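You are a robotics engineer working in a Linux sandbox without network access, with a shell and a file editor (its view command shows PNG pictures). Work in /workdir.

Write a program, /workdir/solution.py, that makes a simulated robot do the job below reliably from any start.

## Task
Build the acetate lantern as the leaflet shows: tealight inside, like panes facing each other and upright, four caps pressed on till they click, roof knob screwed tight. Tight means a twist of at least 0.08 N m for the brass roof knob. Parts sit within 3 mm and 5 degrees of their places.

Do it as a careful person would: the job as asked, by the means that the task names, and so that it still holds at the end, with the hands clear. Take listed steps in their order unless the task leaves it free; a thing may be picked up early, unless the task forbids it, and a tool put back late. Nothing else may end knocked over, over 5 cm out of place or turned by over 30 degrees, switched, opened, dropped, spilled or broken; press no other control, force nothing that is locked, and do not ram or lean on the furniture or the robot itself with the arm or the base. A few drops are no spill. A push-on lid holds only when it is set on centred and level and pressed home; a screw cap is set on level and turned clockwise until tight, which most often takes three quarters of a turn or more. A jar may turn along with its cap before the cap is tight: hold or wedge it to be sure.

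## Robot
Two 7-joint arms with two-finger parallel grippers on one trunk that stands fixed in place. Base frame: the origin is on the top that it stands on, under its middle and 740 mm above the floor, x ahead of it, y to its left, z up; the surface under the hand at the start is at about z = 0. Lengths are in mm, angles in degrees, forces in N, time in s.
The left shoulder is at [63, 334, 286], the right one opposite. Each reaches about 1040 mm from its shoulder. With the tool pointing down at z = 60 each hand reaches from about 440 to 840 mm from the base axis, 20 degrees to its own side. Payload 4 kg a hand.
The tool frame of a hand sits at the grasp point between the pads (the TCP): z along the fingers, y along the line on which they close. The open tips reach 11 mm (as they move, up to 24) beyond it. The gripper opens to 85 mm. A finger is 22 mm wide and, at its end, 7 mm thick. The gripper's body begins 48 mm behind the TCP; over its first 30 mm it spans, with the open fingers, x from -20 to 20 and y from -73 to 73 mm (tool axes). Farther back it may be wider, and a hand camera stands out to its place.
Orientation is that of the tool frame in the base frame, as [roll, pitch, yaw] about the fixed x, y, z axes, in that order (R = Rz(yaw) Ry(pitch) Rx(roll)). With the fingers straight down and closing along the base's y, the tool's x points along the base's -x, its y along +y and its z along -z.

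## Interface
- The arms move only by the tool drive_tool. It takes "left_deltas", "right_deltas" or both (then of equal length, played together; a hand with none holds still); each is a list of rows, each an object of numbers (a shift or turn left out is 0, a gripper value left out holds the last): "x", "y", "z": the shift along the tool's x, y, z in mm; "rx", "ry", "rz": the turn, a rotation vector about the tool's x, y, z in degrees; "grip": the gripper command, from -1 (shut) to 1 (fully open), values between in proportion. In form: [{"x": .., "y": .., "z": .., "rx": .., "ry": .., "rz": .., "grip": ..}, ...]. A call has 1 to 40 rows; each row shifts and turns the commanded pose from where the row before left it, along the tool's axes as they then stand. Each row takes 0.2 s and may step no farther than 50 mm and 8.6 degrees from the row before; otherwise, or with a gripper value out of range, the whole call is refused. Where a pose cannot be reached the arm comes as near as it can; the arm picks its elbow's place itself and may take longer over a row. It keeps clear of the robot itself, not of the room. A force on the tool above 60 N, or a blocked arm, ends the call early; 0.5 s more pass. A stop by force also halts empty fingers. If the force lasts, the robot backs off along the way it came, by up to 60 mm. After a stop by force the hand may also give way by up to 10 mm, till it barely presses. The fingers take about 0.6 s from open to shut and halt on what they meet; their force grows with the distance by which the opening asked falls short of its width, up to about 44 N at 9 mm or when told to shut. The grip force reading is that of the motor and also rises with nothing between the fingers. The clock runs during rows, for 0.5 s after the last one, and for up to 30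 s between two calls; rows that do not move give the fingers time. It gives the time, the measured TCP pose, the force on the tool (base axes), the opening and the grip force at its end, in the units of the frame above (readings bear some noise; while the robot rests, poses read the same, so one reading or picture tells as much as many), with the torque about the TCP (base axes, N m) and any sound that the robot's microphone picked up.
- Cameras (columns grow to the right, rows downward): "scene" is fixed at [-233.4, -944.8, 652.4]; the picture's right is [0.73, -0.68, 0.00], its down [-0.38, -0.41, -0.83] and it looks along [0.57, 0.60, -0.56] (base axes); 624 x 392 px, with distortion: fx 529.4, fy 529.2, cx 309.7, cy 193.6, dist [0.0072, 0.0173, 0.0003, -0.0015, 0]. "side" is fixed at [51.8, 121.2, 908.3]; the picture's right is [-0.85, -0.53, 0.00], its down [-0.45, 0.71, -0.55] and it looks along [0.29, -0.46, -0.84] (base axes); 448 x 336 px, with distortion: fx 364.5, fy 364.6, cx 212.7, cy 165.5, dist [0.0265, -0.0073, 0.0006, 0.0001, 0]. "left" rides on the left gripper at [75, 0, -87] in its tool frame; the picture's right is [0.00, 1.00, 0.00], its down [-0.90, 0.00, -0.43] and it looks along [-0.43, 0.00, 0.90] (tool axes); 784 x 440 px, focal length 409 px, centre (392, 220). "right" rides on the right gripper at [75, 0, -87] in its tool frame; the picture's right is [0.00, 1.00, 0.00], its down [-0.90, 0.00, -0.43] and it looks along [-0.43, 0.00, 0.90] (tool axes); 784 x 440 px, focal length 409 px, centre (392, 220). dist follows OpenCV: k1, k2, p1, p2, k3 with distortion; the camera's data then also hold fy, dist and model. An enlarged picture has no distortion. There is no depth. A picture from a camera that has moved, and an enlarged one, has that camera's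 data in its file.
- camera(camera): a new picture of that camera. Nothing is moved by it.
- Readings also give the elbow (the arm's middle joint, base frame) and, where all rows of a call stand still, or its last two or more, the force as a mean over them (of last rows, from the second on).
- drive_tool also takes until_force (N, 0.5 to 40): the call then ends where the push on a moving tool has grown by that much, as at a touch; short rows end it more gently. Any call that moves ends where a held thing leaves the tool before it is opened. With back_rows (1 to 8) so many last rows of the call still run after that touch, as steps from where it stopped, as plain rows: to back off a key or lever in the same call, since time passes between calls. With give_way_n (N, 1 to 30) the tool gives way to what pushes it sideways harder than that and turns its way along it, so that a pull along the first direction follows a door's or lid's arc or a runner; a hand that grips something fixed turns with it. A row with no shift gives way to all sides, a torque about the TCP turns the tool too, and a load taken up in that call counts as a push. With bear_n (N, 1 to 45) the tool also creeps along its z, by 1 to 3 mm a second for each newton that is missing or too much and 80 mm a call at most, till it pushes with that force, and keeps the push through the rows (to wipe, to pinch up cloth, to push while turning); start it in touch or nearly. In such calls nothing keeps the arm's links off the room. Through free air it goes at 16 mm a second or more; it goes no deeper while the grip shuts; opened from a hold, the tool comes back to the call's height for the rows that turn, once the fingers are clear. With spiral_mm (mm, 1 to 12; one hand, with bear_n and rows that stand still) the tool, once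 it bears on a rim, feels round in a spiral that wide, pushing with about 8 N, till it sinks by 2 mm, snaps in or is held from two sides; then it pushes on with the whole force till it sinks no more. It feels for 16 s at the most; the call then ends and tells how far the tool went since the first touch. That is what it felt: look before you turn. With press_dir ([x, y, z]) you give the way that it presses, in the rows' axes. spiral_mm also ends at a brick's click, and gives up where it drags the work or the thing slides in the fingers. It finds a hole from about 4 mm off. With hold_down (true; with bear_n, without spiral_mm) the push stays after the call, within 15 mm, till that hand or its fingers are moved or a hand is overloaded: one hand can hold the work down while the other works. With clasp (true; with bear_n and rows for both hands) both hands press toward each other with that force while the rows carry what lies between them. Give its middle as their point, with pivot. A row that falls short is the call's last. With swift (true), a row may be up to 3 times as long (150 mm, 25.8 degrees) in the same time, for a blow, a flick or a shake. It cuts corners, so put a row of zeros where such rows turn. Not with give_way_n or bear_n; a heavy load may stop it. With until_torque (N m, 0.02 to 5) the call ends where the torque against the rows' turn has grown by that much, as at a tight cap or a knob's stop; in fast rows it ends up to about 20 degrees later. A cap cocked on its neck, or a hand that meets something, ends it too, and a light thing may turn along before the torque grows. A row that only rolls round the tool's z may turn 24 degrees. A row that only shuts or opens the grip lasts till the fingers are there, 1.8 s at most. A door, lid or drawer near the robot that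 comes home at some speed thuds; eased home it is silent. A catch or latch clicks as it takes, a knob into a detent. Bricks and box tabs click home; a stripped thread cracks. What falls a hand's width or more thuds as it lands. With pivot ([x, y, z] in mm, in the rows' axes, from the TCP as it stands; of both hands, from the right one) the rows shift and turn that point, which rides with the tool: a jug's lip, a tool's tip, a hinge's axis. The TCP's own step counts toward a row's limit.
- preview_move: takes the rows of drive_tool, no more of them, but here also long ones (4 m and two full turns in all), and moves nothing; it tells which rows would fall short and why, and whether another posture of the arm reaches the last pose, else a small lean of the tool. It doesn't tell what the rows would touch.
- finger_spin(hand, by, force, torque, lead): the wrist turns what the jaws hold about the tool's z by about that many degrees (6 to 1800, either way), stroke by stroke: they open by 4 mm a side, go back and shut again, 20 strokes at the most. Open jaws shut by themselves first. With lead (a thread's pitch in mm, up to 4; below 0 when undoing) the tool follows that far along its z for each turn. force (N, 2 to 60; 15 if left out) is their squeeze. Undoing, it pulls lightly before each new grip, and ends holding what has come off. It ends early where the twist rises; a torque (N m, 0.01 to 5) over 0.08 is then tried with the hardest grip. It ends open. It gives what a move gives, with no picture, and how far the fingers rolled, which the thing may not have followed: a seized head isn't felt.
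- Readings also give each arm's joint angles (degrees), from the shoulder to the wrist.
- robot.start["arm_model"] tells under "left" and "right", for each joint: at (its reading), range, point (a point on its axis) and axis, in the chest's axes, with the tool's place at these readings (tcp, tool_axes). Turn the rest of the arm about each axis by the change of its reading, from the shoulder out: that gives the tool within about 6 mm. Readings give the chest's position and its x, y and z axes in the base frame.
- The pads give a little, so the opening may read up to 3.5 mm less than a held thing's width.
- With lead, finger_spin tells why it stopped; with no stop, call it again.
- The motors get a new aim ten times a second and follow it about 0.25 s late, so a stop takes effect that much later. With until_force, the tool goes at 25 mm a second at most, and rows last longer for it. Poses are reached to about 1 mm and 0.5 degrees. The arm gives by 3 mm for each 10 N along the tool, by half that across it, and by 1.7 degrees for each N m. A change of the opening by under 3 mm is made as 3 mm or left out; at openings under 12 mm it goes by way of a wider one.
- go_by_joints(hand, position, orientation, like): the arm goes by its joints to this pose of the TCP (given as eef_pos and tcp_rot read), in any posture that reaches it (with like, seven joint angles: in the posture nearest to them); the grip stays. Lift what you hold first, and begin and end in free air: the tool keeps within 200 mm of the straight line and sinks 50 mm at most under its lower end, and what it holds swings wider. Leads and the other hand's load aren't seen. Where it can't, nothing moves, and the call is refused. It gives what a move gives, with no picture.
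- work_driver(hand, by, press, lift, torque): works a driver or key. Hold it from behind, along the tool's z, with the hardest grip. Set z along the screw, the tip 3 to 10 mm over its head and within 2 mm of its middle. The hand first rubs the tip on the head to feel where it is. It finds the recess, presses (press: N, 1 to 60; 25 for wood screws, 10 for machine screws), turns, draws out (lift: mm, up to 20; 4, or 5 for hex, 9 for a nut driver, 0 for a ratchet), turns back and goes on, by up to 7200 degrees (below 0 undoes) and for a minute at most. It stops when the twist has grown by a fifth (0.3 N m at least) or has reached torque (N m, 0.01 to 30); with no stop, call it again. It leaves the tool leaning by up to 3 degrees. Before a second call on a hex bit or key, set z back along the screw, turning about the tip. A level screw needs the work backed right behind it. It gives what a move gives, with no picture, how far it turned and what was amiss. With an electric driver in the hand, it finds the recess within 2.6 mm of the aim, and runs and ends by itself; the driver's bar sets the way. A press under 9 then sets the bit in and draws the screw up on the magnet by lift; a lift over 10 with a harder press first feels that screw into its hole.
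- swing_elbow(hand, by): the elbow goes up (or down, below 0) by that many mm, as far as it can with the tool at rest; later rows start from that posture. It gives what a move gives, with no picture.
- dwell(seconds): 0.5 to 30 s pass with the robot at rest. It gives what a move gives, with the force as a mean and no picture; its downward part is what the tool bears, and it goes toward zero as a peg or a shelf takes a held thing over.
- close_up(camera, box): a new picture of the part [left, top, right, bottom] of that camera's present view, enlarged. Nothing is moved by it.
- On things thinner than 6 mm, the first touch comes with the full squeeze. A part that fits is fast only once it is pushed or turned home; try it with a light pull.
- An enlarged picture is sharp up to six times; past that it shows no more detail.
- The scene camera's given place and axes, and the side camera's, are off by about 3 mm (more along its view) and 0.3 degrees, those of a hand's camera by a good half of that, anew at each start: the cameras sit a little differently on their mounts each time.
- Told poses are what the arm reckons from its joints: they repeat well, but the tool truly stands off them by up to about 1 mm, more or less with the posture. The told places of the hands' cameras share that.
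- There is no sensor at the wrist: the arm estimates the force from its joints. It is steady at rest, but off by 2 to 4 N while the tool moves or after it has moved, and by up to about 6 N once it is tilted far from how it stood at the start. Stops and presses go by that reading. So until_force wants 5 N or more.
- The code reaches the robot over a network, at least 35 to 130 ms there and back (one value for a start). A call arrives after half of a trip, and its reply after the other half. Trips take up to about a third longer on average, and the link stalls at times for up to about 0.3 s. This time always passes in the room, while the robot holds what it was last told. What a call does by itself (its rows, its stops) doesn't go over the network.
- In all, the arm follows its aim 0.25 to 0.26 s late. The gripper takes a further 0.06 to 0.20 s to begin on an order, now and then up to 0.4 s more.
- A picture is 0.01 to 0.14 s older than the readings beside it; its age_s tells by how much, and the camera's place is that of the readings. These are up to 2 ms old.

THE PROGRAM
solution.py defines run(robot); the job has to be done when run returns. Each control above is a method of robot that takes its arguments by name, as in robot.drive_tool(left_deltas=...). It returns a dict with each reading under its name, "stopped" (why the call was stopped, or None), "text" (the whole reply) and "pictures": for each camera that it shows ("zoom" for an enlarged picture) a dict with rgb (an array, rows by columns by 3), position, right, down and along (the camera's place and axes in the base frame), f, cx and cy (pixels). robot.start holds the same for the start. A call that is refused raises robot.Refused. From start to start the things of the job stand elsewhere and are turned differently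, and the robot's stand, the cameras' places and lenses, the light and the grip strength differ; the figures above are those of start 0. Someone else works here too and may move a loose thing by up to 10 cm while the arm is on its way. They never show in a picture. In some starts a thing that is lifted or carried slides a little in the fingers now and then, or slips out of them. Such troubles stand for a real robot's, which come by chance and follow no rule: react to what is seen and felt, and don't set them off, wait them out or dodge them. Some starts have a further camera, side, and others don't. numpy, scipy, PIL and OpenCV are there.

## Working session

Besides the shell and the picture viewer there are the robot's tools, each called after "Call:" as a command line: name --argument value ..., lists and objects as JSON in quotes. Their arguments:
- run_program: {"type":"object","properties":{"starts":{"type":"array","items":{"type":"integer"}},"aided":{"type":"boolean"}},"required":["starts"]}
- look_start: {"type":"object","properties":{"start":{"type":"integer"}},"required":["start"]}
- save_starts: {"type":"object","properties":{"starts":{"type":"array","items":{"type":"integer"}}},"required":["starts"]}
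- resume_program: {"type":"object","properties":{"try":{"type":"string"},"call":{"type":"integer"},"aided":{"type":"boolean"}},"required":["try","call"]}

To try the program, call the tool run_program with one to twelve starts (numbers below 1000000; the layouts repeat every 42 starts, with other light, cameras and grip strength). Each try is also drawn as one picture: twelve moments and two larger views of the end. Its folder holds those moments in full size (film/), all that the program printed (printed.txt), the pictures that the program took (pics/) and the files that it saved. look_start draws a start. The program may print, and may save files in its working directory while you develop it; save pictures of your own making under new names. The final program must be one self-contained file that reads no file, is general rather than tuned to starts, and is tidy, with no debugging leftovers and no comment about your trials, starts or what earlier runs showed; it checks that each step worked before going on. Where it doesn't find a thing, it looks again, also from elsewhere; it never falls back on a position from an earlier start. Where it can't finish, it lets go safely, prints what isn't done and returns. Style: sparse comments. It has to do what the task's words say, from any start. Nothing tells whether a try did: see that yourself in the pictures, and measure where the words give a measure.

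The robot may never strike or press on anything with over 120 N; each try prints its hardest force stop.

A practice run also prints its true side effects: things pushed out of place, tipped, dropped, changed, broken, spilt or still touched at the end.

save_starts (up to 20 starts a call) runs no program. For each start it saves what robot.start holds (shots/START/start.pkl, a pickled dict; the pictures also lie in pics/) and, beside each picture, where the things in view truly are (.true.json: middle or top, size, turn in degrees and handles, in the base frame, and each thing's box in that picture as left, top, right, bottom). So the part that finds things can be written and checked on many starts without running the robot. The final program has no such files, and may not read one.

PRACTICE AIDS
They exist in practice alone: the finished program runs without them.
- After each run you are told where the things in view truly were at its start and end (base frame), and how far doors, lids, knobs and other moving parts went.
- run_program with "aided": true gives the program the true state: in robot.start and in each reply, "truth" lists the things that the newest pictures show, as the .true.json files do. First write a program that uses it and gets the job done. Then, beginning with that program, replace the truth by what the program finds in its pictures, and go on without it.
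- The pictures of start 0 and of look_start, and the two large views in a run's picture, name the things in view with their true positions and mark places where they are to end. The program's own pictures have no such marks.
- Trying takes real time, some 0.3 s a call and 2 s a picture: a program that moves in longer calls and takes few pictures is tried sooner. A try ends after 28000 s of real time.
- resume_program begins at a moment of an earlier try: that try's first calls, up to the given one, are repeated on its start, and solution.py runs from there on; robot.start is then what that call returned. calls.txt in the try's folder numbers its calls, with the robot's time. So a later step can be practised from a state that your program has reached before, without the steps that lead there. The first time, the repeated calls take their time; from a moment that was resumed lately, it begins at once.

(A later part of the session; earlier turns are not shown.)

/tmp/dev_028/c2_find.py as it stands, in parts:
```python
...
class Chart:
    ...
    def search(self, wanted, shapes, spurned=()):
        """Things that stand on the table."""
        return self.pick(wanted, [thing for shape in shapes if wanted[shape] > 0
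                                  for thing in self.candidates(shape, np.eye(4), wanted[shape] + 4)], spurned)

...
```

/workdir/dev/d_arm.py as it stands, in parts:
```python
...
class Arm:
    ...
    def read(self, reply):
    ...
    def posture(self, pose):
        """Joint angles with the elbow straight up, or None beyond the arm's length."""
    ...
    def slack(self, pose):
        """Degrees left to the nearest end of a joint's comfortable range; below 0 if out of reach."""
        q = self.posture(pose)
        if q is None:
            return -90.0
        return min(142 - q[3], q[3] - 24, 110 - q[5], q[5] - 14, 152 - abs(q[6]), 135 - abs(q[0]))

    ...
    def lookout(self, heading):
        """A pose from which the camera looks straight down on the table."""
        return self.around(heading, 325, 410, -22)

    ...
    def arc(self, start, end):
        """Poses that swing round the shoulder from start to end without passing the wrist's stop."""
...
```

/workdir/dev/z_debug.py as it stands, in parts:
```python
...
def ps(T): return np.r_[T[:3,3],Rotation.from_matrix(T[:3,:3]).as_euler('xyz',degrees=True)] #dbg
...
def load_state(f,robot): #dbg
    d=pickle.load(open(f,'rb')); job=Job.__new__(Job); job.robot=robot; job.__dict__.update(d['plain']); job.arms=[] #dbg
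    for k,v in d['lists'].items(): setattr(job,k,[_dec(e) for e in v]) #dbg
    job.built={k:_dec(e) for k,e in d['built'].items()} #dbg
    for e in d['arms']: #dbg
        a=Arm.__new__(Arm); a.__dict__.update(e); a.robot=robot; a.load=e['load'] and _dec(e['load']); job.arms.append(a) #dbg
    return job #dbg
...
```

```bash
cd /workdir; cat dev/dbg.py dev/sim.py; ls runs/031_start6/j*; cat > dev/t17.py <<'E'
for f in 'a_geom b_shapes c_vision c2_find d_arm f_plan g_job'.split(): exec(open(f'/workdir/dev/{f}.py').read())
import os; os.chdir('/tmp'); exec(open('/workdir/dev/z_debug.py').read())
import sys
job=load_state('/workdir/runs/031_start6/j0653.6.pkl',None)
for a in job.arms:
    print(a.name,ps(a.aim),a.joints,a.parked,a.posture(a.aim),a.slack(a.aim))
a=job.arms[1]
start=a.aim; end=a.lookout(-60)
print(ps(start),ps(end))
try: print(len(a.arc(start,end)))
except Trouble as e: print(e)
E
python3 dev/t17.py; sed -n 205,276p runs/031_start6/log.txt | cut -c1-200 | tail -30
```

```text
import pickle, json, glob, sys, os
np.set_printoptions(precision=2,suppress=True,linewidth=170)
def cam_of(p):
    C=np.eye(4); C[:3,:3]=Rotation.from_matrix(np.array([p['right'],p['down'],p['along']]).T).as_matrix(); C[:3,3]=p['position']; return C
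def file_view(f,opening=85):
    p=json.load(open(f.replace('.png','.json'))); p['rgb']=cv2.imread(f)[:,:,::-1].copy()
    return View(p,cam_of(p)@inverse(MOUNT),MOUNT,opening)
def draw(view,things,others=(),k=1,fing=True):
    im=cv2.resize(view.rgb[:,:,::-1],None,fx=k,fy=k,interpolation=cv2.INTER_CUBIC)
    for t in things:
        P,_=edge_points(t,view,[view.fingers]*fing+[o for o in others if o is not t])
        for u in (view.project(carry(t.pose,P))+0.5)*k-0.5: cv2.circle(im,tuple(int(round(x*16)) for x in u),10,(255,255,0),-1,cv2.LINE_AA,4)
    return im
def tile(ims,cols,out='/tmp/m.png',scale=1):
    h=max(i.shape[0] for i in ims);w=max(i.shape[1] for i in ims)
    W=np.zeros((h*((len(ims)+cols-1)//cols),w*cols,3),np.uint8)
    for k,i in enumerate(ims): W[h*(k//cols):h*(k//cols)+i.shape[0],w*(k%cols):w*(k%cols)+i.shape[1]]=i
    cv2.imwrite(out,cv2.resize(W,None,fx=scale,fy=scale,interpolation=cv2.INTER_AREA))
def ps(T): return np.r_[T[:3,3],Rotation.from_matrix(T[:3,:3]).as_euler('xyz',degrees=True)]
def load_views(f):
    return [(t,View(p,T,M,o)) for t,p,T,M,o in pickle.load(open(f,'rb'))]
class FakeRobot:
    def __init__(s,n): s.start=pickle.load(open(f'shots/{n}/start.pkl','rb'))
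KIND={'lantern base':BASE,'lantern post':POST,'battery tealight':TEALIGHT,'green lantern pane':PANES['green'],'red lantern pane':PANES['red'],'lantern top frame':FRAME,'copper lantern roof':ROOF,'gold post cap':CAP,'brass roof knob':KNOB}
def from_truth(T):
    out=[Thing(KIND[t['name']],upright(*t['centre'][:2],t['foot_top_z'][0],t['yaw'])) for t in T if t['name'] in KIND]
    for rack,names in((POST_RACK,('post',)),(PANE_RACK,('green pane','red pane'))):
        P=np.array([t.place for t in out if t.shape.name in names])
        if len(P)==4:
            u=np.linalg.svd(P-P.mean(0))[2][0]; out.append(Thing(rack,upright(*P.mean(0)[:2],0,np.degrees(np.arctan2(u[1],u[0])))))
    return out
runs/031_start6/j00047.2.pkl
runs/031_start6/j00138.2.pkl
runs/031_start6/j00171.6.pkl
runs/031_start6/j00220.4.pkl
runs/031_start6/j00266.0.pkl
runs/031_start6/j00311.3.pkl
runs/031_start6/j00365.0.pkl
runs/031_start6/j00415.7.pkl
runs/031_start6/j00467.4.pkl
runs/031_start6/j00524.2.pkl
runs/031_start6/j00653.6.pkl
runs/031_start6/j00663.0.pkl
runs/031_start6/j00667.8.pkl
runs/031_start6/j00672.3.pkl
runs/031_start6/j00676.8.pkl
runs/031_start6/j00681.4.pkl
lower 22 False [-0.14 1.02 21.12 -0.07 0.03 -0.19] [-0.20 -1.60 -0.20]
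lower 14 False [-0.64 -0.75 13.72 -0.07 0.03 -0.19] [1.50 0.80 0.10]
lower -6 True [0.91 -0.16 2.84 0.43 -0.07 -0.14] [0.40 -1.00 1.30]
  114 load top frame 0.87 [0.46 0.26 2.34 1.50 2.67 -0.34] [0.69 0.63 0.59 0.54 0.54 0.54 0.63 0.62 0.62 0.87 0.87 0.82 0.84 0.84 0.87 0.55 0.55 0.84] t 612.80
  115 near post 0.76 [0.29 -0.01 -0.00 0.00 0.00 0.00]
sight [0.93 0.26 5.28 1.93 2.60 -0.46]
  116 load top frame 0.93 [-0.28 -0.03 -0.39 0.02 0.41 -0.23] [0.93] t 616.70
  117 near post 0.89 [0.02 0.02 0.00 -0.00 0.00 -0.00]
sight [0.24 0.25 24.95 1.74 2.92 -0.71]
lower 22 False [0.53 0.88 21.84 0.20 -0.20 0.13] [0.10 -1.00 -0.60]
lower 14 False [1.03 0.96 14.56 0.10 -0.20 0.12] [0.50 -1.00 -0.30]
lower -6 True [0.69 0.07 -0.90 -0.20 -0.01 0.17] [-1.00 -0.40 0.50]
  118 load top frame 0.91 [0.17 0.33 6.33 6.56 0.45 -0.18] [0.67 0.55 0.55 0.54 0.55 0.55 0.51 0.53 0.53 0.65 0.60 0.63 0.91 0.70 0.64 0.91 0.90 0.90] t 630.10
  119 near post 0.77 [0.00 0.00 0.00 -0.00 0.00 -0.00]
sight [1.20 0.17 5.43 6.36 0.44 -0.11]
  120 load top frame 0.98 [-0.01 -0.01 0.03 -0.01 0.10 -0.06] [0.98] t 634.00
  121 near post 0.69 [-0.01 -0.02 0.00 0.00 -0.00 0.00]
sight [0.82 0.81 26.05 6.35 0.65 -0.15]
lower 22 False [0.24 -0.81 22.37 0.24 0.16 -0.18] [0.80 0.20 -0.20]
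lower 14 False [0.25 -0.47 13.90 -0.14 -0.25 -0.15] [1.00 -0.30 0.60]
lower -6 True [1.30 0.62 -0.43 0.46 -0.33 -0.15] [0.20 -0.90 0.40]
  122 load top frame 0.97 [-0.01 0.14 0.35 0.07 0.40 -0.01] [0.97] t 646.90
  123 near post 0.91 [0.25 -0.04 0.00 0.00 0.00 0.00]
sight [0.96 0.94 0.05 0.32 0.26 -0.09]
  125 lantern base 0.79 [-0.13 -0.39 -0.06 -0.00 -0.00 -0.22]
  127 check top frame 0.96 0.93 [0.43 1.10 -0.53] [0.96 0.91 0.42]
state 653.60
== cap 2 left 15 8.20 [0.00 0.00 1.00] t 475.30
TROUBLE no way round the shoulder
state 653.60Traceback (most recent call last):
  File "/workdir/dev/t17.py", line 4, in <module>
    job=load_state('/workdir/runs/031_start6/j0653.6.pkl',None)
  File "<string>", line 31, in load_state
FileNotFoundError: [Errno 2] No such file or directory: '/workdir/runs/031_start6/j0653.6.pkl'
```

```bash
cd /workdir; sed -i 's/j0653.6/j00653.6/' dev/t17.py; python3 dev/t17.py; sed -n 205,250p runs/031_start6/log.txt | cut -c1-160 | grep -v "near\|load"
```

```text
left [ 223.12  611.03  410.72 -179.92  -22.08   60.  ] [-31.9, -16.3, 18.6, 104.2, 9.2, 69.6, -10.7] True [-59.64 -14.56   0.   103.76  -0.23  68.72  -0.42] 38.23831436767115
right [229.57  55.28 219.24 167.46  -9.55  78.61] [74.8, 14.0, 0.0, 110.2, 16.5, 46.6, -7.7] False [-74.96  14.     0.   110.26  16.5   46.61   7.83] 31.742057238265517
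[229.57  55.28 219.24 167.46  -9.55  78.61] [ 222.4  -611.36  410.    180.    -22.    -60.  ]
no way round the shoulder
== top frame right 0 3.60 [0.00 0.00 1.00] t 524.20
  91 lantern base 0.93 [-0.25 0.22 0.25 -0.00 -0.00 0.04]
  92 guide post 0.97 [-0.12 -0.08 0.00 -0.02 0.07 -0.23]
  93 guide post 0.93 [-0.35 0.08 -0.00 -0.00 0.01 0.07]
  94 guide post 0.91 [-0.14 -0.37 -0.00 0.05 0.07 0.23]
  95 guide post 0.95 [-0.64 -0.09 0.00 -0.03 0.07 -0.83]
pins [0.23 0.02 -0.13 0.28 -0.17 -0.39 0.09 0.06]
  96 take top frame 0.99 0.93 [-1.19 -0.16 -1.32 -0.00 -0.00 -0.08] [1.27]
grip 30.80 err [0.33 -0.99 0.15 0.00 0.00 -0.11] [1.00 0.10 -0.80] t 545.20
  97 lantern base 0.92 [0.51 -0.11 0.47 -0.00 -0.00 -0.09]
  98 guide post 0.92 [-0.19 0.00 -0.00 0.01 -0.00 0.35]
  99 guide post 0.88 [-0.21 -0.23 0.00 0.02 -0.02 -0.37]
  100 guide post 0.00 [-0.00 0.00 0.00 0.00 0.00 -0.00]
  101 guide post 0.95 [0.02 0.08 0.00 0.01 -0.02 -0.17]
pins [0.24 -0.03 -0.17 0.15 -0.15 -0.23 0.10 0.09]
lower 28 False [0.57 0.65 27.34 -0.10 -0.40 -0.03] [1.30 0.20 -1.60]
sight [1.12 0.49 26.95 -0.12 -0.40 0.03]
lower 22 False [0.57 0.13 21.55 -0.12 -0.40 -0.07] [0.20 0.50 -0.50]
lower 14 False [0.50 0.26 14.32 0.08 -0.00 0.03] [-0.60 0.40 -1.30]
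lower -6 True [1.30 0.17 -0.14 0.48 -0.50 0.03] [0.80 -2.20 0.60]
sight [0.82 0.53 4.54 5.21 0.19 0.11]
sight [0.84 0.57 26.35 5.15 0.22 0.11]
lower 22 False [0.30 -0.41 21.99 0.05 -0.08 -0.03] [0.40 -0.10 -2.20]
lower 14 False [0.24 -0.46 14.57 0.15 -0.08 0.07] [0.60 -1.80 0.40]
lower -6 True [1.50 0.67 4.59 0.65 -0.18 0.07] [-1.10 -0.40 0.90]
sight [1.06 0.81 5.18 -0.48 5.26 -0.15]
sight [0.37 -0.00 25.43 -0.81 5.63 -0.23]
lower 22 False [0.07 0.28 22.04 0.02 -0.16 -0.24] [-0.50 -0.30 -1.00]
lower 14 False [1.15 -0.07 14.03 0.02 -0.06 -0.24] [-1.20 0.40 -1.50]
sight [2.42 -0.62 25.62 -0.07 0.03 -0.19]
lower 22 False [-0.14 1.02 21.12 -0.07 0.03 -0.19] [-0.20 -1.60 -0.20]
lower 14 False [-0.64 -0.75 13.72 -0.07 0.03 -0.19] [1.50 0.80 0.10]
lower -6 True [0.91 -0.16 2.84 0.43 -0.07 -0.14] [0.40 -1.00 1.30]
```

```bash
cd /workdir; for r in runs/02[6-9]* runs/03*; do [ -f $r/log.txt ] && awk -v r=$r '/^grip/{g=$NF} /^SLIP/{print r, $0, "grip at", g}' $r/log.txt; done; echo; for r in runs/031*; do echo $r frame tries $(awk '/^== top frame/{f=1} /^== cap/{f=0} f&&/^lower 22/{n++} END{print n}' $r/log.txt) $(grep -c TROUBLE $r/log.txt); done; grep -h "load " runs/031*/log.txt | awk '{for(i=1;i<=NF;i++) if($i ~ /^\[/){print $0; break}}' | python3 -c "
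import sys,re
for l in sys.stdin:
    v=[float(x) for x in re.search(r'\[(.*?)\]',l).group(1).split()]
    if abs(v[2])>2.6 and 'frame' not in l: print(l.strip()[:110])
"
```

```text
runs/028_start16 SLIP post [241.44 31.58 36.30] t 150.70 width 0.00 grip at 140.80
runs/028_start24 SLIP tealight [267.00 -158.04 164.49] t 80.80 width 0.00 grip at 77.40
runs/028_start24 SLIP roof [369.10 -300.46 175.50] t 1006.70 width 0.00 grip at 1002.80
runs/028_start9 SLIP green pane [247.81 -2.60 152.19] t 365.10 width 0.00 grip at 257.30
runs/031_start17 SLIP post [173.06 -379.24 49.64] t 268.10 width 0.00 grip at 259.30
runs/031_start3 SLIP cap [411.97 -69.38 177.80] t 676.00 width 0.00 grip at 672.40

runs/031_start0 frame tries 6 6
runs/031_start15 frame tries 2 6
runs/031_start16 frame tries 1 6
runs/031_start17 frame tries 4
runs/031_start23 frame tries 2 5
runs/031_start3 frame tries 1 6
runs/031_start30 frame tries 6 2
runs/031_start4 frame tries 1 6
runs/031_start5 frame tries 3 5
runs/031_start6 frame tries 6 6
runs/031_start7 frame tries 1 6
runs/031_start9 frame tries 2 0
123 load cap 0.40 [-0.40 0.05 -6.89 -0.00 0.02 0.00] [0.26 0.40 0.37 0.36 0.25] t 640.80
151 load cap 0.22 [-0.97 0.22 -8.76 0.00 -0.01 -0.00] [0.11 0.11 0.16 0.20 0.22] t 932.60
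3 load tealight 0.91 [-1.10 -0.03 -6.24 -0.02 -0.41 0.00] [0.27 0.91 0.90 0.89 0.37 0.28 0.22 0.29 0.19] t 114
109 load cap 0.88 [-0.68 -0.03 -4.45 -0.00 -0.06 -0.00] [0.61 0.87 0.85 0.88 0.21] t 592.10
113 load cap 0.86 [-4.67 0.07 -5.75 -0.00 0.17 0.00] [0.47 0.86 0.13 0.27 0.48] t 627.90
29 load post 0.92 [0.10 0.31 -12.29 0.18 -0.03 0.03] [0.73 0.68 0.68 0.90 0.92 0.91 0.68 0.70 0.62] t 234.70
29 load post 0.90 [-0.65 -0.05 -13.37 -0.16 0.01 -0.11] [0.67 0.59 0.60 0.90 0.90 0.90 0.61 0.64 0.58] t 232.1
130 load cap 0.85 [-1.82 -0.03 -2.96 -0.00 -0.01 -0.00] [0.81 0.83 0.85 0.19 0.25] t 765.20
107 load cap 0.86 [-1.16 -0.07 -3.85 0.02 0.00 -0.00] [0.74 0.84 0.86 0.83 0.25] t 594.20
109 load cap 0.86 [-0.18 -0.01 3.66 0.01 -0.14 -0.00] [0.85 0.86 0.52 0.16 0.19] t 611.50
115 load cap 0.56 [-1.56 -0.18 -4.64 -0.00 0.02 -0.00] [0.41 0.30 0.56 0.32 0.15] t 663.50
123 load cap 0.42 [-1.01 0.09 -9.42 -0.00 0.04 -0.00] [0.39 0.33 0.36 0.42 0.36] t 731.70
185 load cap 0.37 [-1.59 0.01 -4.47 0.00 0.01 0.00] [0.34 0.30 0.37 0.05 0.07] t 1409.10
195 load cap 0.37 [-0.99 -0.22 -2.86 -0.00 0.03 -0.00] [0.34 0.37 0.32 0.05 0.14] t 1495.00
211 load cap 0.31 [-1.55 0.20 -4.64 0.00 0.10 0.00] [0.29 0.31 0.29 0.20 0.22] t 1685.90
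227 load cap 0.32 [-0.09 0.56 -11.62 0.01 -0.01 0.00] [0.31 0.25 0.25 0.19 0.32] t 1831.40
241 load cap 0.22 [1.65 0.34 -13.64 0.00 0.00 -0.00] [0.18 0.10 0.17 0.19 0.22] t 2012.70
245 load cap 0.33 [-2.69 -0.33 -2.64 -0.00 0.08 -0.00] [0.31 0.33 0.13 0.15 0.18] t 2049.80
17 load post 0.92 [-0.85 -0.15 -19.15 0.02 -0.22 -0.02] [0.60 0.56 0.61 0.61 0.63 0.90 0.91 0.92 0.71] t 162.7
19 load post 0.81 [0.09 -0.06 -3.38 -0.22 -0.51 -0.02] [0.79 0.79 0.81 0.46 0.45 0.46 0.42 0.36 0.33] t 181.70
194 load cap 0.85 [-2.59 -0.01 -2.94 -0.00 0.06 -0.00] [0.80 0.85 0.33 0.26 0.30] t 923.00
204 load cap 0.30 [1.10 0.16 -7.15 0.00 -0.02 0.00] [0.20 0.22 0.30 0.29 0.17] t 960.40
19 load post 0.91 [-1.11 0.02 -7.71 0.18 0.12 -0.02] [0.66 0.89 0.91 0.91 0.65 0.61 0.53 0.54 0.53] t 190.60
35 load post 0.89 [-1.58 -0.26 -12.68 -0.09 0.27 -0.04] [0.63 0.54 0.57 0.89 0.89 0.88 0.58 0.60 0.58] t 258.2
120 load cap 0.97 [-1.44 -0.00 -3.23 0.01 0.12 0.00] [0.97] t 617.90
```

```bash
cd /workdir; for s in 0 30 5; do echo "--- $s"; awk '/^== top frame/{f=1} /^== cap/{f=0} f' runs/031_start$s/log.txt | grep -v "near\|load\|guide\|lower 22\|lower 14" | cut -c1-130; done
```

```text
--- 0
== top frame right 0 7.00 [0.00 0.00 1.00] t 481.80
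  85 lantern base 0.93 [0.18 -0.18 -0.21 0.00 -0.00 -0.16]
pins [0.15 0.29 0.08 -0.10 -0.27 -0.15 0.02 -0.06]
  90 take top frame 0.97 0.94 [-0.71 0.34 -0.93 0.00 -0.00 -0.05] [1.25]
grip 30.80 err [0.63 -0.42 -0.75 -0.30 -0.20 0.08] [-3.10 -0.20 3.40] t 500.80
  91 lantern base 0.93 [0.01 0.58 0.32 0.00 0.00 -0.11]
pins [0.07 -0.05 -0.01 -0.01 -0.23 -0.07 0.17 0.10]
lower 28 False [-0.14 0.08 28.23 -0.10 0.30 -0.09] [-2.10 0.50 -0.30]
sight [0.88 0.38 27.37 0.01 0.05 -0.05]
lower -6 True [-0.30 -0.38 2.28 -0.09 0.15 -0.05] [-2.40 -0.10 -0.90]
sight [0.61 0.23 4.71 2.70 -2.45 -0.21]
sight [1.04 0.29 25.71 2.69 -2.42 -0.23]
lower -6 True [-0.12 -0.72 2.79 0.29 0.28 0.38] [-2.00 -2.10 0.60]
sight [0.74 0.35 4.02 1.29 2.35 -0.19]
sight [0.31 -0.30 27.01 1.27 2.40 -0.20]
lower -6 True [0.34 0.47 1.30 0.66 0.30 0.00] [-1.70 -1.30 1.80]
sight [0.04 0.62 5.72 4.80 0.81 -0.07]
sight [0.74 0.76 21.12 1.95 0.84 -0.20]
lower -6 True [0.56 0.78 4.04 0.75 -0.36 -0.01] [-2.50 -0.50 0.40]
sight [0.92 1.08 5.49 1.19 -4.16 0.19]
sight [0.32 0.95 23.72 0.32 -3.62 0.07]
lower -6 True [0.84 0.99 4.46 0.62 -0.12 0.15] [-2.70 -0.80 3.20]
sight [1.62 1.35 5.66 1.12 -4.33 0.42]
sight [0.53 0.58 23.46 0.49 -3.47 0.29]
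lower -6 True [0.39 -0.51 -0.30 0.69 -0.07 -0.13] [-1.10 -0.10 3.00]
sight [0.19 -0.42 0.23 0.61 0.43 -0.11]
  121 lantern base 0.77 [-0.22 -0.41 -0.36 0.00 -0.00 -0.06]
  123 check top frame 0.95 0.93 [0.37 0.06 0.16] [0.95 0.90 0.48]
state 621.10
--- 30
== top frame left -15 7.40 [-0.10 0.25 1.00] t 484.60
MISS left [1.14 -6.30 0.42 0.00 0.00 -0.48] [67.40 57.20 -25.20 34.20 21.00 91.10 -7.20]
  96 lantern base 0.93 [-0.06 0.99 -0.08 0.00 -0.00 0.12]
pins [0.30 -0.01 -0.34 -0.02 -0.02 0.03 0.07 -0.01]
  101 take top frame 0.99 0.94 [0.70 0.15 -0.43 -0.00 0.00 0.07] [1.28]
grip 30.80 err [0.12 -0.22 -0.28 0.01 0.10 -0.04] [-0.90 -0.10 2.30] t 708.90
  102 lantern base 0.88 [0.13 -0.13 -0.02 0.00 -0.00 0.14]
pins [0.34 0.20 -0.28 -0.07 -0.02 -0.01 -0.04 -0.11]
lower 28 False [-0.62 0.72 27.50 -0.00 0.00 -0.16] [-1.60 1.20 1.20]
sight [-1.47 0.68 26.29 -0.10 -0.02 -0.16]
sight [1.55 1.33 26.18 -0.29 -0.12 -0.13]
lower 4 False [1.65 2.37 10.49 0.77 -0.32 -0.14] [-1.30 1.30 7.70]
lower -6 True [1.71 1.93 8.09 0.77 -0.52 -0.14] [0.80 -0.80 -0.60]
sight [-0.85 1.11 28.72 2.93 4.96 0.55]
lower -6 True [2.08 1.08 4.49 0.71 -0.33 -0.14] [0.30 0.00 1.60]
sight [0.83 0.20 6.31 3.16 3.05 0.14]
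sight [1.15 -0.29 24.84 2.81 2.67 0.14]
lower -6 True [0.28 1.65 5.43 0.79 -0.35 0.18] [1.10 -0.60 1.30]
sight [-0.31 0.40 25.47 0.44 -3.89 0.76]
lower -6 True [1.16 1.83 5.35 0.77 -0.28 0.29] [2.20 1.50 2.50]
sight [1.18 0.58 25.53 0.80 -3.59 0.61]
lower -6 True [0.69 0.33 0.54 0.58 -0.19 -0.04] [0.40 0.50 3.60]
sight [0.94 0.20 0.90 1.27 0.57 -0.30]
  124 lantern base 0.89 [0.34 0.33 0.23 -0.00 -0.00 0.09]
  126 check top frame 0.98 0.98 [0.43 0.05 -0.17] [0.98 0.93 0.41]
state 819.50
--- 5
== top frame left 0 4.40 [0.00 0.00 1.00] t 505.40
  85 lantern base 0.92 [0.27 0.09 -0.24 -0.00 0.00 -0.06]
pins [0.14 0.10 -0.26 0.09 -0.39 0.00 0.47 -0.17]
  90 take top frame 1.00 0.95 [0.47 -0.33 -0.63 0.00 0.00 0.12] [1.28]
grip 31.30 err [0.60 -0.53 -0.45 0.10 0.30 -0.29] [0.40 -1.10 0.70] t 525.20
  91 lantern base 0.93 [0.18 -0.06 -0.21 0.00 -0.00 0.24]
pins [0.10 0.13 -0.16 0.09 -0.46 -0.05 0.48 -0.14]
lower 28 False [0.24 0.60 27.82 -0.20 -0.00 -0.12] [-0.20 -1.60 -0.50]
sight [0.35 0.40 26.21 -0.12 -0.05 -0.05]
lower -6 True [0.60 1.05 3.40 -0.22 0.45 -0.15] [-1.40 -0.60 0.70]
sight [1.71 0.22 6.51 -2.51 -3.61 0.08]
sight [1.83 0.39 25.85 -2.48 -3.63 0.09]
sight [0.87 0.82 25.85 -0.04 -0.02 0.07]
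lower -6 True [1.63 0.70 0.33 -0.14 0.08 0.08] [0.30 0.00 0.00]
sight [1.61 0.75 0.27 -0.07 0.08 0.06]
  107 lantern base 0.80 [-0.12 -0.20 0.18 0.00 0.00 -0.38]
  109 check top frame 0.93 0.98 [-0.47 -0.68 0.34] [0.93 0.88 0.38]
state 584.30
```

```bash
cd /workdir; grep -v cand runs/031_start17/log.txt | grep -B8 -A6 SLIP | cut -c1-170; grep -v cand runs/028_start16/log.txt | grep -B8 -A3 SLIP | cut -c1-170;  grep -v cand runs/031_start16/log.txt | grep -B6 -A2 TROUBLE | cut -c1-170 | head -40; awk '$2>255 && $2<272' runs/031_start17/calls.txt | cut -c1-200; cat show.py
```

```text
  32 lantern base 0.94 [0.34 -0.29 -0.09 -0.00 0.00 -0.16]
  34 check post 0.90 0.94 [0.26 -0.16 0.30] [0.90 0.60 0.57]
state 246.00
== post 2 right 30 14.20 [0.00 0.00 1.00] t 246.00
  35 take post 0.96 0.86 [-0.03 0.02 -0.47 -0.00 0.00 0.51] [1.22]
grip 18.10 err [-0.60 0.10 -0.46 -0.24 -0.10 0.10] [-1.20 -0.40 -0.60] t 259.30
  36 lantern base 0.96 [0.17 0.33 -0.17 -0.00 0.00 -0.31]
STOP stopped in row 4 (right hand): the held thing left the tool; the commanded pose is now the measured one
SLIP post [173.06 -379.24 49.64] t 268.10 width 0.00
TROUBLE the post slipped out of the right hand
state 268.10
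   lantern [238.85 -400.47 -0.60 -0.00 0.00 28.33] 0.88
   lantern [238.81 -400.46 -0.60 -0.00 0.00 28.30] 0.88
   lantern [308.15 -361.98 -0.60 -0.00 0.00 29.27] 0.30
STOCK missing [] []
seat True [-0.08 0.15 -0.84 0.11 0.11 0.19] [0.40 -2.50 -0.50]
  7 lantern base 0.97 [-0.33 0.08 -0.24 0.00 -0.00 -0.02]
  8 check tealight 0.96 0.80 [1.07 0.12 -0.01 0.01 -0.01 -0.00]
== post 2 right 0 4.90 [0.00 0.00 1.00] t 75.70
  9 take post 0.92 0.56 [0.71 0.63 -0.64 -0.00 0.00 -1.72] [1.09]
grip 18.00 err [-0.91 -0.18 -0.56 0.10 0.10 0.18] [-0.30 0.00 0.50] t 140.80
  10 lantern base 0.99 [0.97 -1.64 0.10 0.00 -0.00 0.02]
STOP stopped in row 5 (right hand): the held thing left the tool; the commanded pose is now the measured one
SLIP post [241.44 31.58 36.30] t 150.70 width 0.00
TROUBLE the post slipped out of the right hand
   lantern [295.54 -7.83 -0.46 -0.00 -0.00 8.71] 0.97
   lantern [295.54 -7.83 -0.46 -0.00 -0.00 8.71] 0.96
lower 3.40 False [2.28 0.68 1.88 0.18 -0.66 0.02] [-0.80 -1.60 -0.10]
lower -6 False [3.14 -0.01 -7.02 0.18 -0.66 0.02] [0.20 -2.50 0.50]
press 26 False [11.18 -0.35 -8.84 0.28 -1.96 0.03] [-1.40 -1.80 1.90]
press 34 False [20.07 -0.70 -10.37 0.58 -3.56 0.07] [1.40 -3.10 34.40]
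press 40 False [20.57 -0.73 -10.57 0.58 -3.56 0.17] [-1.10 -1.10 36.70]
MISS left [7.97 1.04 1.89 0.28 1.96 0.01] [45.60 25.70 -10.30 98.90 7.50 46.00 -8.10]
TROUBLE the cap does not go in
state 812.10
   lantern [295.95 -7.68 -0.90 0.00 0.00 8.17] 0.79
--
lower 11.40 False [-0.52 0.96 10.83 0.14 0.10 -0.05] [0.90 -0.20 -1.30]
lower 3.40 False [-0.31 1.05 2.88 -0.16 -0.30 0.01] [0.10 -1.60 -0.10]
lower -6 False [0.39 0.01 -6.42 -0.16 -0.30 -0.09] [1.00 -3.00 1.20]
press 26 False [1.02 0.14 -9.52 -0.16 -0.30 0.01] [-0.40 -1.20 1.10]
press 34 False [1.30 0.18 -9.52 -0.16 -0.30 0.01] [-0.80 -1.80 3.90]
press 40 False [2.79 0.35 -9.57 -0.26 -0.80 -0.10] [-0.50 -1.30 1.90]
TROUBLE the cap does not go in
state 1079.80
   lantern [295.20 -7.29 -0.24 0.00 0.00 8.22] 0.88
--
lower 3.40 False [0.75 1.19 2.94 -0.18 0.04 -0.20] [-0.10 -2.90 0.30]
lower -6 False [1.63 -0.26 -6.16 -0.18 0.04 -0.20] [-0.10 -1.70 0.10]
press 26 False [2.01 -0.49 -8.86 -0.18 0.04 -0.30] [-0.20 -0.70 -0.10]
press 34 False [3.17 -0.01 -8.91 -0.08 -0.36 -0.19] [1.20 -2.00 0.10]
press 40 False [5.64 -1.50 -9.13 -0.28 -0.56 -0.22] [-0.70 -0.60 1.90]
MISS left [5.26 1.02 0.74 -0.31 0.56 0.18] [30.00 17.90 -21.40 111.70 12.90 44.30 -27.50]
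TROUBLE the cap does not go in
state 1341.50
   lantern [295.62 -8.24 -0.44 0.00 0.00 8.14] 0.90
--
lower 11.40 False [-1.51 0.37 11.16 -0.08 0.19 0.06] [0.50 -1.70 -0.50]
lower 3.40 False [-1.03 0.53 3.36 -0.08 0.19 0.06] [0.10 -1.80 0.30]
lower -6 False [-0.56 0.05 -6.24 -0.08 0.19 0.06] [0.40 -2.10 0.80]
press 26 False [-0.21 -0.17 -6.24 -0.08 0.19 0.06] [0.30 -2.40 2.30]
press 34 False [0.47 0.09 -6.28 -0.08 -0.11 -0.04] [-0.30 -2.30 2.30]
press 40 False [0.85 0.47 -6.27 -0.08 -0.01 -0.04] [0.40 -1.00 1.90]
TROUBLE the cap does not go in
state 1605.00
   lantern [295.68 -7.53 -0.80 0.00 0.00 7.98] 0.90
--
154 258.2 s drive_tool
155 259.3 s drive_tool
156 260.5 s drive_tool
157 264.2 s drive_tool
158 265.3 s dwell
159 265.4 s close_up
160 266.9 s drive_tool
161 268.1 s drive_tool
162 269.2 s dwell
163 270.4 s dwell
164 271.4 s drive_tool
import sys
for f in 'a_geom b_shapes c_vision dbg'.split(): exec(open(f'/workdir/dev/{f}.py').read())
SH={s.name:s for s in [v for v in globals().values() if isinstance(v,Shape)]+list(PANES.values())}
def load(run,n):
    d=pickle.load(open(f'/workdir/runs/{run}/d{int(n):03d}.pkl','rb'))
    v=View(dict(rgb=cv2.imdecode(d['png'],1),f=d['f'],cx=d['c'][0],cy=d['c'][1]),d['tool'],d['mount'],d['opening'])
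    mk=lambda L:[Thing(SH[n],p) for n,p in L if n in SH]
    return v,mk(d['things']),mk(d['others']),d['tag']
if __name__=='__main__':
    cols,scale=int(sys.argv[1]),float(sys.argv[2]); ims=[]
    for a in sys.argv[3:]:
        if '_' in a: run=a; continue
        v,T,O,tag=load(run,a.strip('r')); im=draw(v,[] if 'r' in a else T,T+O); cv2.putText(im,f'{run} {a} {tag}',(4,16),0,.55,(0,255,255),1); ims.append(im)
    tile(ims,cols,scale=scale)
```

```bash
cd /workdir; python3 show.py 2 0.9 031_start17 r36 028_start16 r10; ls runs/031_start17 | head -80; python3 - <<'E'
import cv2,numpy as np
a=cv2.imread('/tmp/m.png'); b=cv2.imread('/workdir/start0/pics/000_scene.png'); b=cv2.resize(b,None,fx=1.6,fy=1.6)
W=np.zeros((a.shape[0]+b.shape[0],max(a.shape[1],b.shape[1]),3),np.uint8); W[:a.shape[0],:a.shape[1]]=a; W[a.shape[0]:,:b.shape[1]]=b; cv2.imwrite('/tmp/m.png',W)
E
```

```text
calls.txt
d001.pkl
d002.pkl
d003.pkl
d004.pkl
d005.pkl
d006.pkl
d007.pkl
d008.pkl
d009.pkl
d010.pkl
d011.pkl
d012.pkl
d013.pkl
d014.pkl
d015.pkl
d016.pkl
d017.pkl
d018.pkl
d019.pkl
d020.pkl
d021.pkl
d022.pkl
d023.pkl
d024.pkl
d025.pkl
d026.pkl
d027.pkl
d028.pkl
d029.pkl
d030.pkl
d031.pkl
d032.pkl
d033.pkl
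d034.pkl
d035.pkl
d036.pkl
d037.pkl
d038.pkl
film
film.png
j00047.1.pkl
j00110.8.pkl
j00148.0.pkl
j00195.6.pkl
j00246.0.pkl
j00268.1.pkl
j00305.6.pkl
j00329.3.pkl
j00370.4.pkl
j00390.2.pkl
j00489.9.pkl
log.txt
pics
printed.txt
s01.pkl
s02.pkl
s03.pkl
s04.pkl
s05.pkl
solution.py
```

View /tmp/m.png

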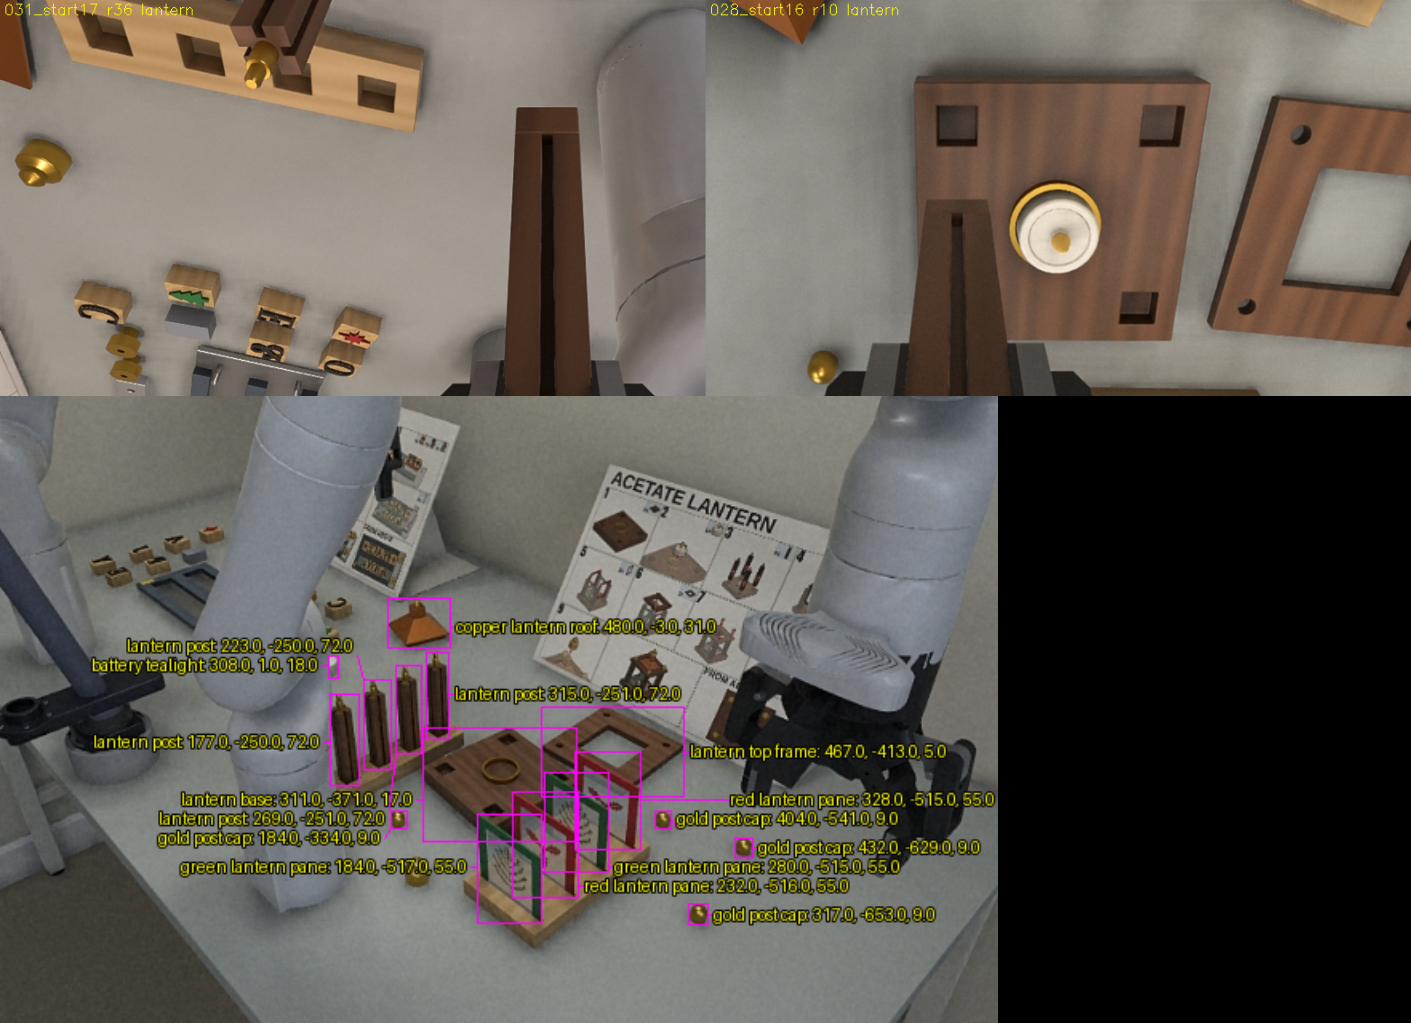

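```bash
cd /workdir; for r in runs/031*; do grep -v cand $r/log.txt | awk -v r=$r '/^==/{cur=$0} /^grip/{g=$NF} / load /{ match($0,/\[[^]]*\]/); s=substr($0,RSTART+1,RLENGTH-2); split(s,v," "); if((v[3]>2.6||v[3]<-2.6) && $3!="top" && $3!="cap") print r, substr(cur,1,24), $1, $3, v[3], "grip", g, "seen", $NF}'; done; grep -v cand runs/031_start16/log.txt | sed -n 1,45p | cut -c1-150; cat runs/031_start23/printed.txt
```

```text
runs/031_start16 == tealight left 15 6.90 3 tealight -6.24 grip 103.60 seen 114.30
runs/031_start17 == post 4 right 15 7.60  29 post -12.29 grip 218.20 seen 234.70
runs/031_start3 == post 1 right 0 4.00 [ 29 post -13.37 grip 222.50 seen 232.10
runs/031_start6 == post 2 left 8 5.70 [0 17 post -19.15 grip 150.40 seen 162.70
runs/031_start7 == post 4 left -15 7.00  19 post -3.38 grip 170.00 seen 181.70
runs/031_start9 == post 3 right 0 5.20 [ 19 post -7.71 grip 180.20 seen 190.60
runs/031_start9 == post 4 right 0 3.80 [ 35 post -12.68 grip 248.40 seen 258.20
STOCK missing [] []
state 48.00
== tealight left 15 6.90 [0.00 0.00 1.00] t 32.80
  1 take tealight 0.84 0.68 [0.08 0.66 -1.22 0.00 -0.00 0.00] [1.04 1.04 0.70 0.68 0.66]
grip 36.30 err [-0.03 0.49 -0.21 -0.03 -0.00 -0.10] [-1.20 -0.70 -2.80] t 103.60
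  2 lantern base 0.99 [0.12 0.67 -0.39 -0.00 -0.00 0.16]
lower 16.50 False [0.10 0.25 17.18 -0.00 -0.30 -0.10] [0.80 -2.70 -1.30]
  3 load tealight 0.91 [-1.10 -0.03 -6.24 -0.02 -0.41 0.00] [0.27 0.91 0.90 0.89 0.37 0.28 0.22 0.29 0.19] t 114.30
  4 near base 0.97 [-0.05 0.19 -0.00 0.00 -0.00 -0.00]
sight [-0.86 0.06 11.04 -0.02 -0.71 -0.10]
lower 10.50 False [-0.01 0.13 10.96 -0.12 -0.21 -0.08] [-0.20 -2.00 -2.20]
lower 2.50 False [0.24 0.38 2.76 -0.12 -0.21 -0.08] [0.70 -1.60 -1.20]
lower -6 True [0.30 0.09 -0.74 -0.12 -0.21 -0.08] [0.90 -0.70 0.90]
  6 lantern base 0.98 [-0.20 0.10 -0.35 -0.00 -0.00 -0.03]
  8 check tealight 0.93 0.77 [0.75 0.02 -0.61] [0.93 0.88 0.19]
state 126.00
== post 2 right 0 4.90 [0.00 0.00 1.00] t 84.10
  9 take post 0.91 0.62 [0.90 0.07 -0.72 -0.00 -0.00 -2.00] [1.09]
grip 18.00 err [-0.42 0.35 -0.26 0.10 -0.10 0.20] [-0.20 0.00 0.70] t 149.50
  10 lantern base 0.97 [1.00 -1.55 0.33 0.00 -0.00 0.05]
lower 21.00 False [-0.36 -0.84 21.51 -0.10 0.00 -0.01] [-0.40 0.00 -0.30]
  11 load post 0.94 [-0.50 0.01 -1.47 0.11 -0.05 0.05] [0.94] t 163.80
  12 near base 0.93 [-0.32 0.20 0.00 0.00 -0.00 -0.01]
sight [-0.69 -1.18 20.25 0.01 -0.15 0.04]
lower 15.00 False [0.43 0.04 15.25 0.01 -0.05 0.04] [0.00 0.90 -0.40]
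lower 7.00 False [-0.44 -0.34 7.35 0.01 -0.05 0.04] [0.90 1.00 0.60]
lower -6 True [0.30 -0.69 0.25 -0.29 -0.05 0.05] [0.20 0.80 0.80]
  14 lantern base 0.96 [-0.14 0.20 0.21 0.00 -0.00 -0.08]
  16 check post 0.92 0.90 [0.47 0.28 0.39] [0.92 0.87 0.53]
state 176.50
== post 3 left 0 4.60 [0.00 0.00 1.00] t 133.60
  17 take post 0.93 0.89 [0.46 0.05 -0.60 0.00 0.00 -2.73] [1.20]
grip 18.00 err [-0.31 -0.29 0.74 0.10 0.10 0.06] [-0.10 -1.50 -0.10] t 197.80
  18 lantern base 0.95 [-0.47 1.25 -0.39 -0.00 -0.00 -0.03]
lower 21.00 False [0.17 0.44 21.20 0.10 -0.10 -0.13] [-0.10 -1.90 0.40]
  19 load post 0.88 [-0.77 -0.27 -1.27 -0.06 0.04 -0.07] [0.88 0.82 0.59 0.58 0.54 0.55 0.43 0.44 0.45] t 210.10
  20 near base 0.96 [0.30 0.18 -0.00 0.00 0.00 0.02]
sight [-0.33 0.12 19.83 0.14 -0.06 -0.23]
lower 15.00 False [-0.32 0.83 14.83 0.14 -0.06 -0.23] [-0.70 -0.80 0.60]
lower 7.00 True [0.47 0.40 10.43 0.04 0.04 -0.23] [-0.30 0.30 -0.80]
  21 load post 0.85 [-0.27 0.00 -2.27 0.00 -0.20 -0.02] [0.77 0.85 0.57 0.54 0.56 0.51 0.52 0.44 0.45] t 216.00
  22 near base 0.97 [-0.02 -0.02 -0.00 0.00 0.00 -0.02]
sight [-0.02 0.55 16.83 0.14 -0.16 -0.23]
lower 15.00 False [-0.23 0.48 15.53 0.14 -0.16 0.27] [-0.30 -1.50 -1.10]
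lower 7.00 False [0.13 -0.11 7.23 -0.16 0.14 0.27] [0.10 -0.90 0.10]
Trying again: the cap did not stay in its place.
Trying again: the cap is not where it was.
Trying again: the cap is not where it was.
Trying again: the cap is not where it was.
Trying again: no cap is to be seen.
```

```bash
cd /workdir; grep -v cand runs/031_start30/log.txt | sed -n 1,32p | cut -c1-220; grep -v cand runs/031_start23/log.txt | grep -A12 -m1 -B14 TROUBLE | cut -c1-200
```

```text
STOCK missing [] []
   places [13.74 -15.68 -42.18 25.00 20.76 -34.67 -28.69 -0.00 13.93 -34.67 -28.69 25.00 inf -8.71 -23.43 -0.00 15.65 42.18 -15.68 -0.00 15.97 4.18 -24.65 25.00 15.47 -8.71 -23.43 25.00 14.93 -8.71 -23.43 -25.00]
== slide base [253.10 -346.98 -0.00 -0.00 0.00 80.39] [292.07 -369.48 -0.00 -0.00 0.00 105.39] left -15
MISS left [-1.33 1.91 3.37 0.20 -0.30 -0.01] [63.90 52.10 -18.70 52.30 9.50 63.90 22.50]
  1 take base 0.99 0.86 [0.71 0.31 0.28 0.00 -0.00 0.10] [1.25]
grip 0.00 err [1.03 -1.21 -1.79 0.03 -0.20 -0.11] [3.70 1.00 2.80] t 103.60
TROUBLE the fingers missed the base
state 103.60
MISS left [-2.86 -1.27 1.76 -0.37 0.20 0.19] [41.70 -15.00 -11.50 104.30 -6.30 68.50 8.10]
   lantern [250.12 -342.73 0.28 0.00 -0.00 -101.87] 0.29
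   lantern [204.73 -323.69 0.28 0.00 -0.00 -100.98] 1.00
   lantern [124.59 -308.64 0.28 -0.00 -0.00 -100.42] 0.43
STOCK missing [] []
   places [23.31 -8.57 44.18 0.00 26.10 -8.57 44.18 25.00 15.01 -8.57 44.18 -25.00 18.32 -29.51 33.97 0.00 inf 14.67 42.54 0.00 inf -29.51 33.97 25.00 14.52 -29.51 33.97 -25.00 20.83 14.67 42.54 25.00]
== slide base [204.73 -323.69 0.28 0.00 -0.00 -100.98] [243.70 -301.19 0.28 0.00 -0.00 -125.98] left -8
  2 take base 0.99 0.86 [0.48 -0.09 0.06 0.00 -0.00 -0.01] [1.25]
grip 44.50 err [-0.14 0.33 -1.03 -0.13 0.00 0.21] [-0.20 1.20 2.10] t 191.30
  3 lantern base 0.42 [2.86 0.33 -0.01 0.00 0.00 1.17]
TROUBLE the lantern is not where it was
state 197.40
   lantern [237.05 -305.65 -0.27 0.08 -0.70 -124.64] 0.60
   lantern [237.15 -305.79 -0.26 0.09 -0.70 -112.29] 1.00
   lantern [207.57 -377.28 -0.19 0.09 -0.70 -112.15] 0.26
STOCK missing [] []
state 229.60
== tealight left -8 6.40 [0.00 0.00 1.00] t 217.00
MISS left [-2.85 1.77 4.75 0.16 -0.30 0.30] [43.20 40.40 -11.00 73.20 10.20 59.70 -15.40]
  4 take tealight 0.99 0.82 [0.53 -0.23 -1.02 0.00 0.00 0.00] [1.23]
grip 36.80 err [0.19 0.16 0.05 0.00 0.10 -0.00] [1.10 0.30 0.90] t 275.80
  5 lantern base 0.99 [0.14 0.49 0.36 0.00 0.00 0.08]
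lower 16.50 False [-0.85 0.56 16.09 0.30 0.20 -0.25] [1.10 -0.50 1.30]
  6 load tealight 0.92 [-0.48 -0.04 -1.76 0.02 -0.40 -0.00] [0.92] t 286.40
grip 16.40 err [-0.05 -0.04 0.29 0.10 -0.10 0.35] [-2.50 0.80 2.00] t 704.30
  138 lantern base 0.92 [1.49 -0.01 -0.63 -0.00 0.00 0.08]
  139 guide post 0.96 [0.35 -0.76 0.00 0.03 0.08 -0.02]
lower 17.40 False [0.28 -0.58 16.66 -0.26 0.00 0.02] [-3.20 1.80 2.00]
  140 load cap 0.96 [-0.91 0.01 -1.07 -0.00 0.08 -0.00] [0.96] t 716.60
  141 near post 1.00 [0.43 0.27 0.00 -0.00 0.00 -0.00]
sight [-0.31 -0.36 15.54 -0.17 0.48 0.07]
lower 11.40 False [0.28 0.06 10.64 -0.17 0.48 0.07] [-1.50 1.10 2.20]
lower 3.40 False [0.24 -0.29 3.78 -0.26 -0.02 0.02] [-1.20 -0.10 2.20]
lower -6 True [0.74 -0.07 3.68 -0.26 -0.02 0.02] [-1.10 0.50 2.10]
HEARD heard: snap t 723.30
press 26 True [1.39 -0.01 -0.04 -0.18 -0.12 -0.03] [-2.50 -0.60 3.00]
  143 lantern base 0.73 [0.56 -1.86 -0.49 0.00 0.00 0.24]
  145 check cap 0.85 0.96 [-2.31 1.42 2.86] [0.85 0.83 0.05]
TROUBLE the cap did not stay in its place
state 729.60
   lantern [261.85 51.59 -2.35 0.00 -0.00 89.23] 0.81
   lantern [261.86 51.57 -2.35 0.00 -0.00 89.24] 0.81
   lantern [284.94 148.90 -2.35 0.00 -0.00 89.79] 0.37
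STOCK missing [] []
state 761.20
== cap 1 left 15 10.90 [0.00 0.00 1.00] t 748.60
MISS right [-1.32 0.50 2.92 -0.03 -0.30 -0.19] [-25.90 -16.80 23.00 104.70 11.20 69.60 -12.60]
  146 take cap 0.26 0.48 [-10.37 1.78 8.52 -26.42 90.00 0.00] [0.36 0.33 0.32 0.32 0.28]
TROUBLE the cap is not where it was
state 789.80
MISS left [1.10 -1.20 -2.90 0.11 0.00 -0.28] [12.20 -17.50 -30.20 102.50 -15.80 71.70 19.00]
```

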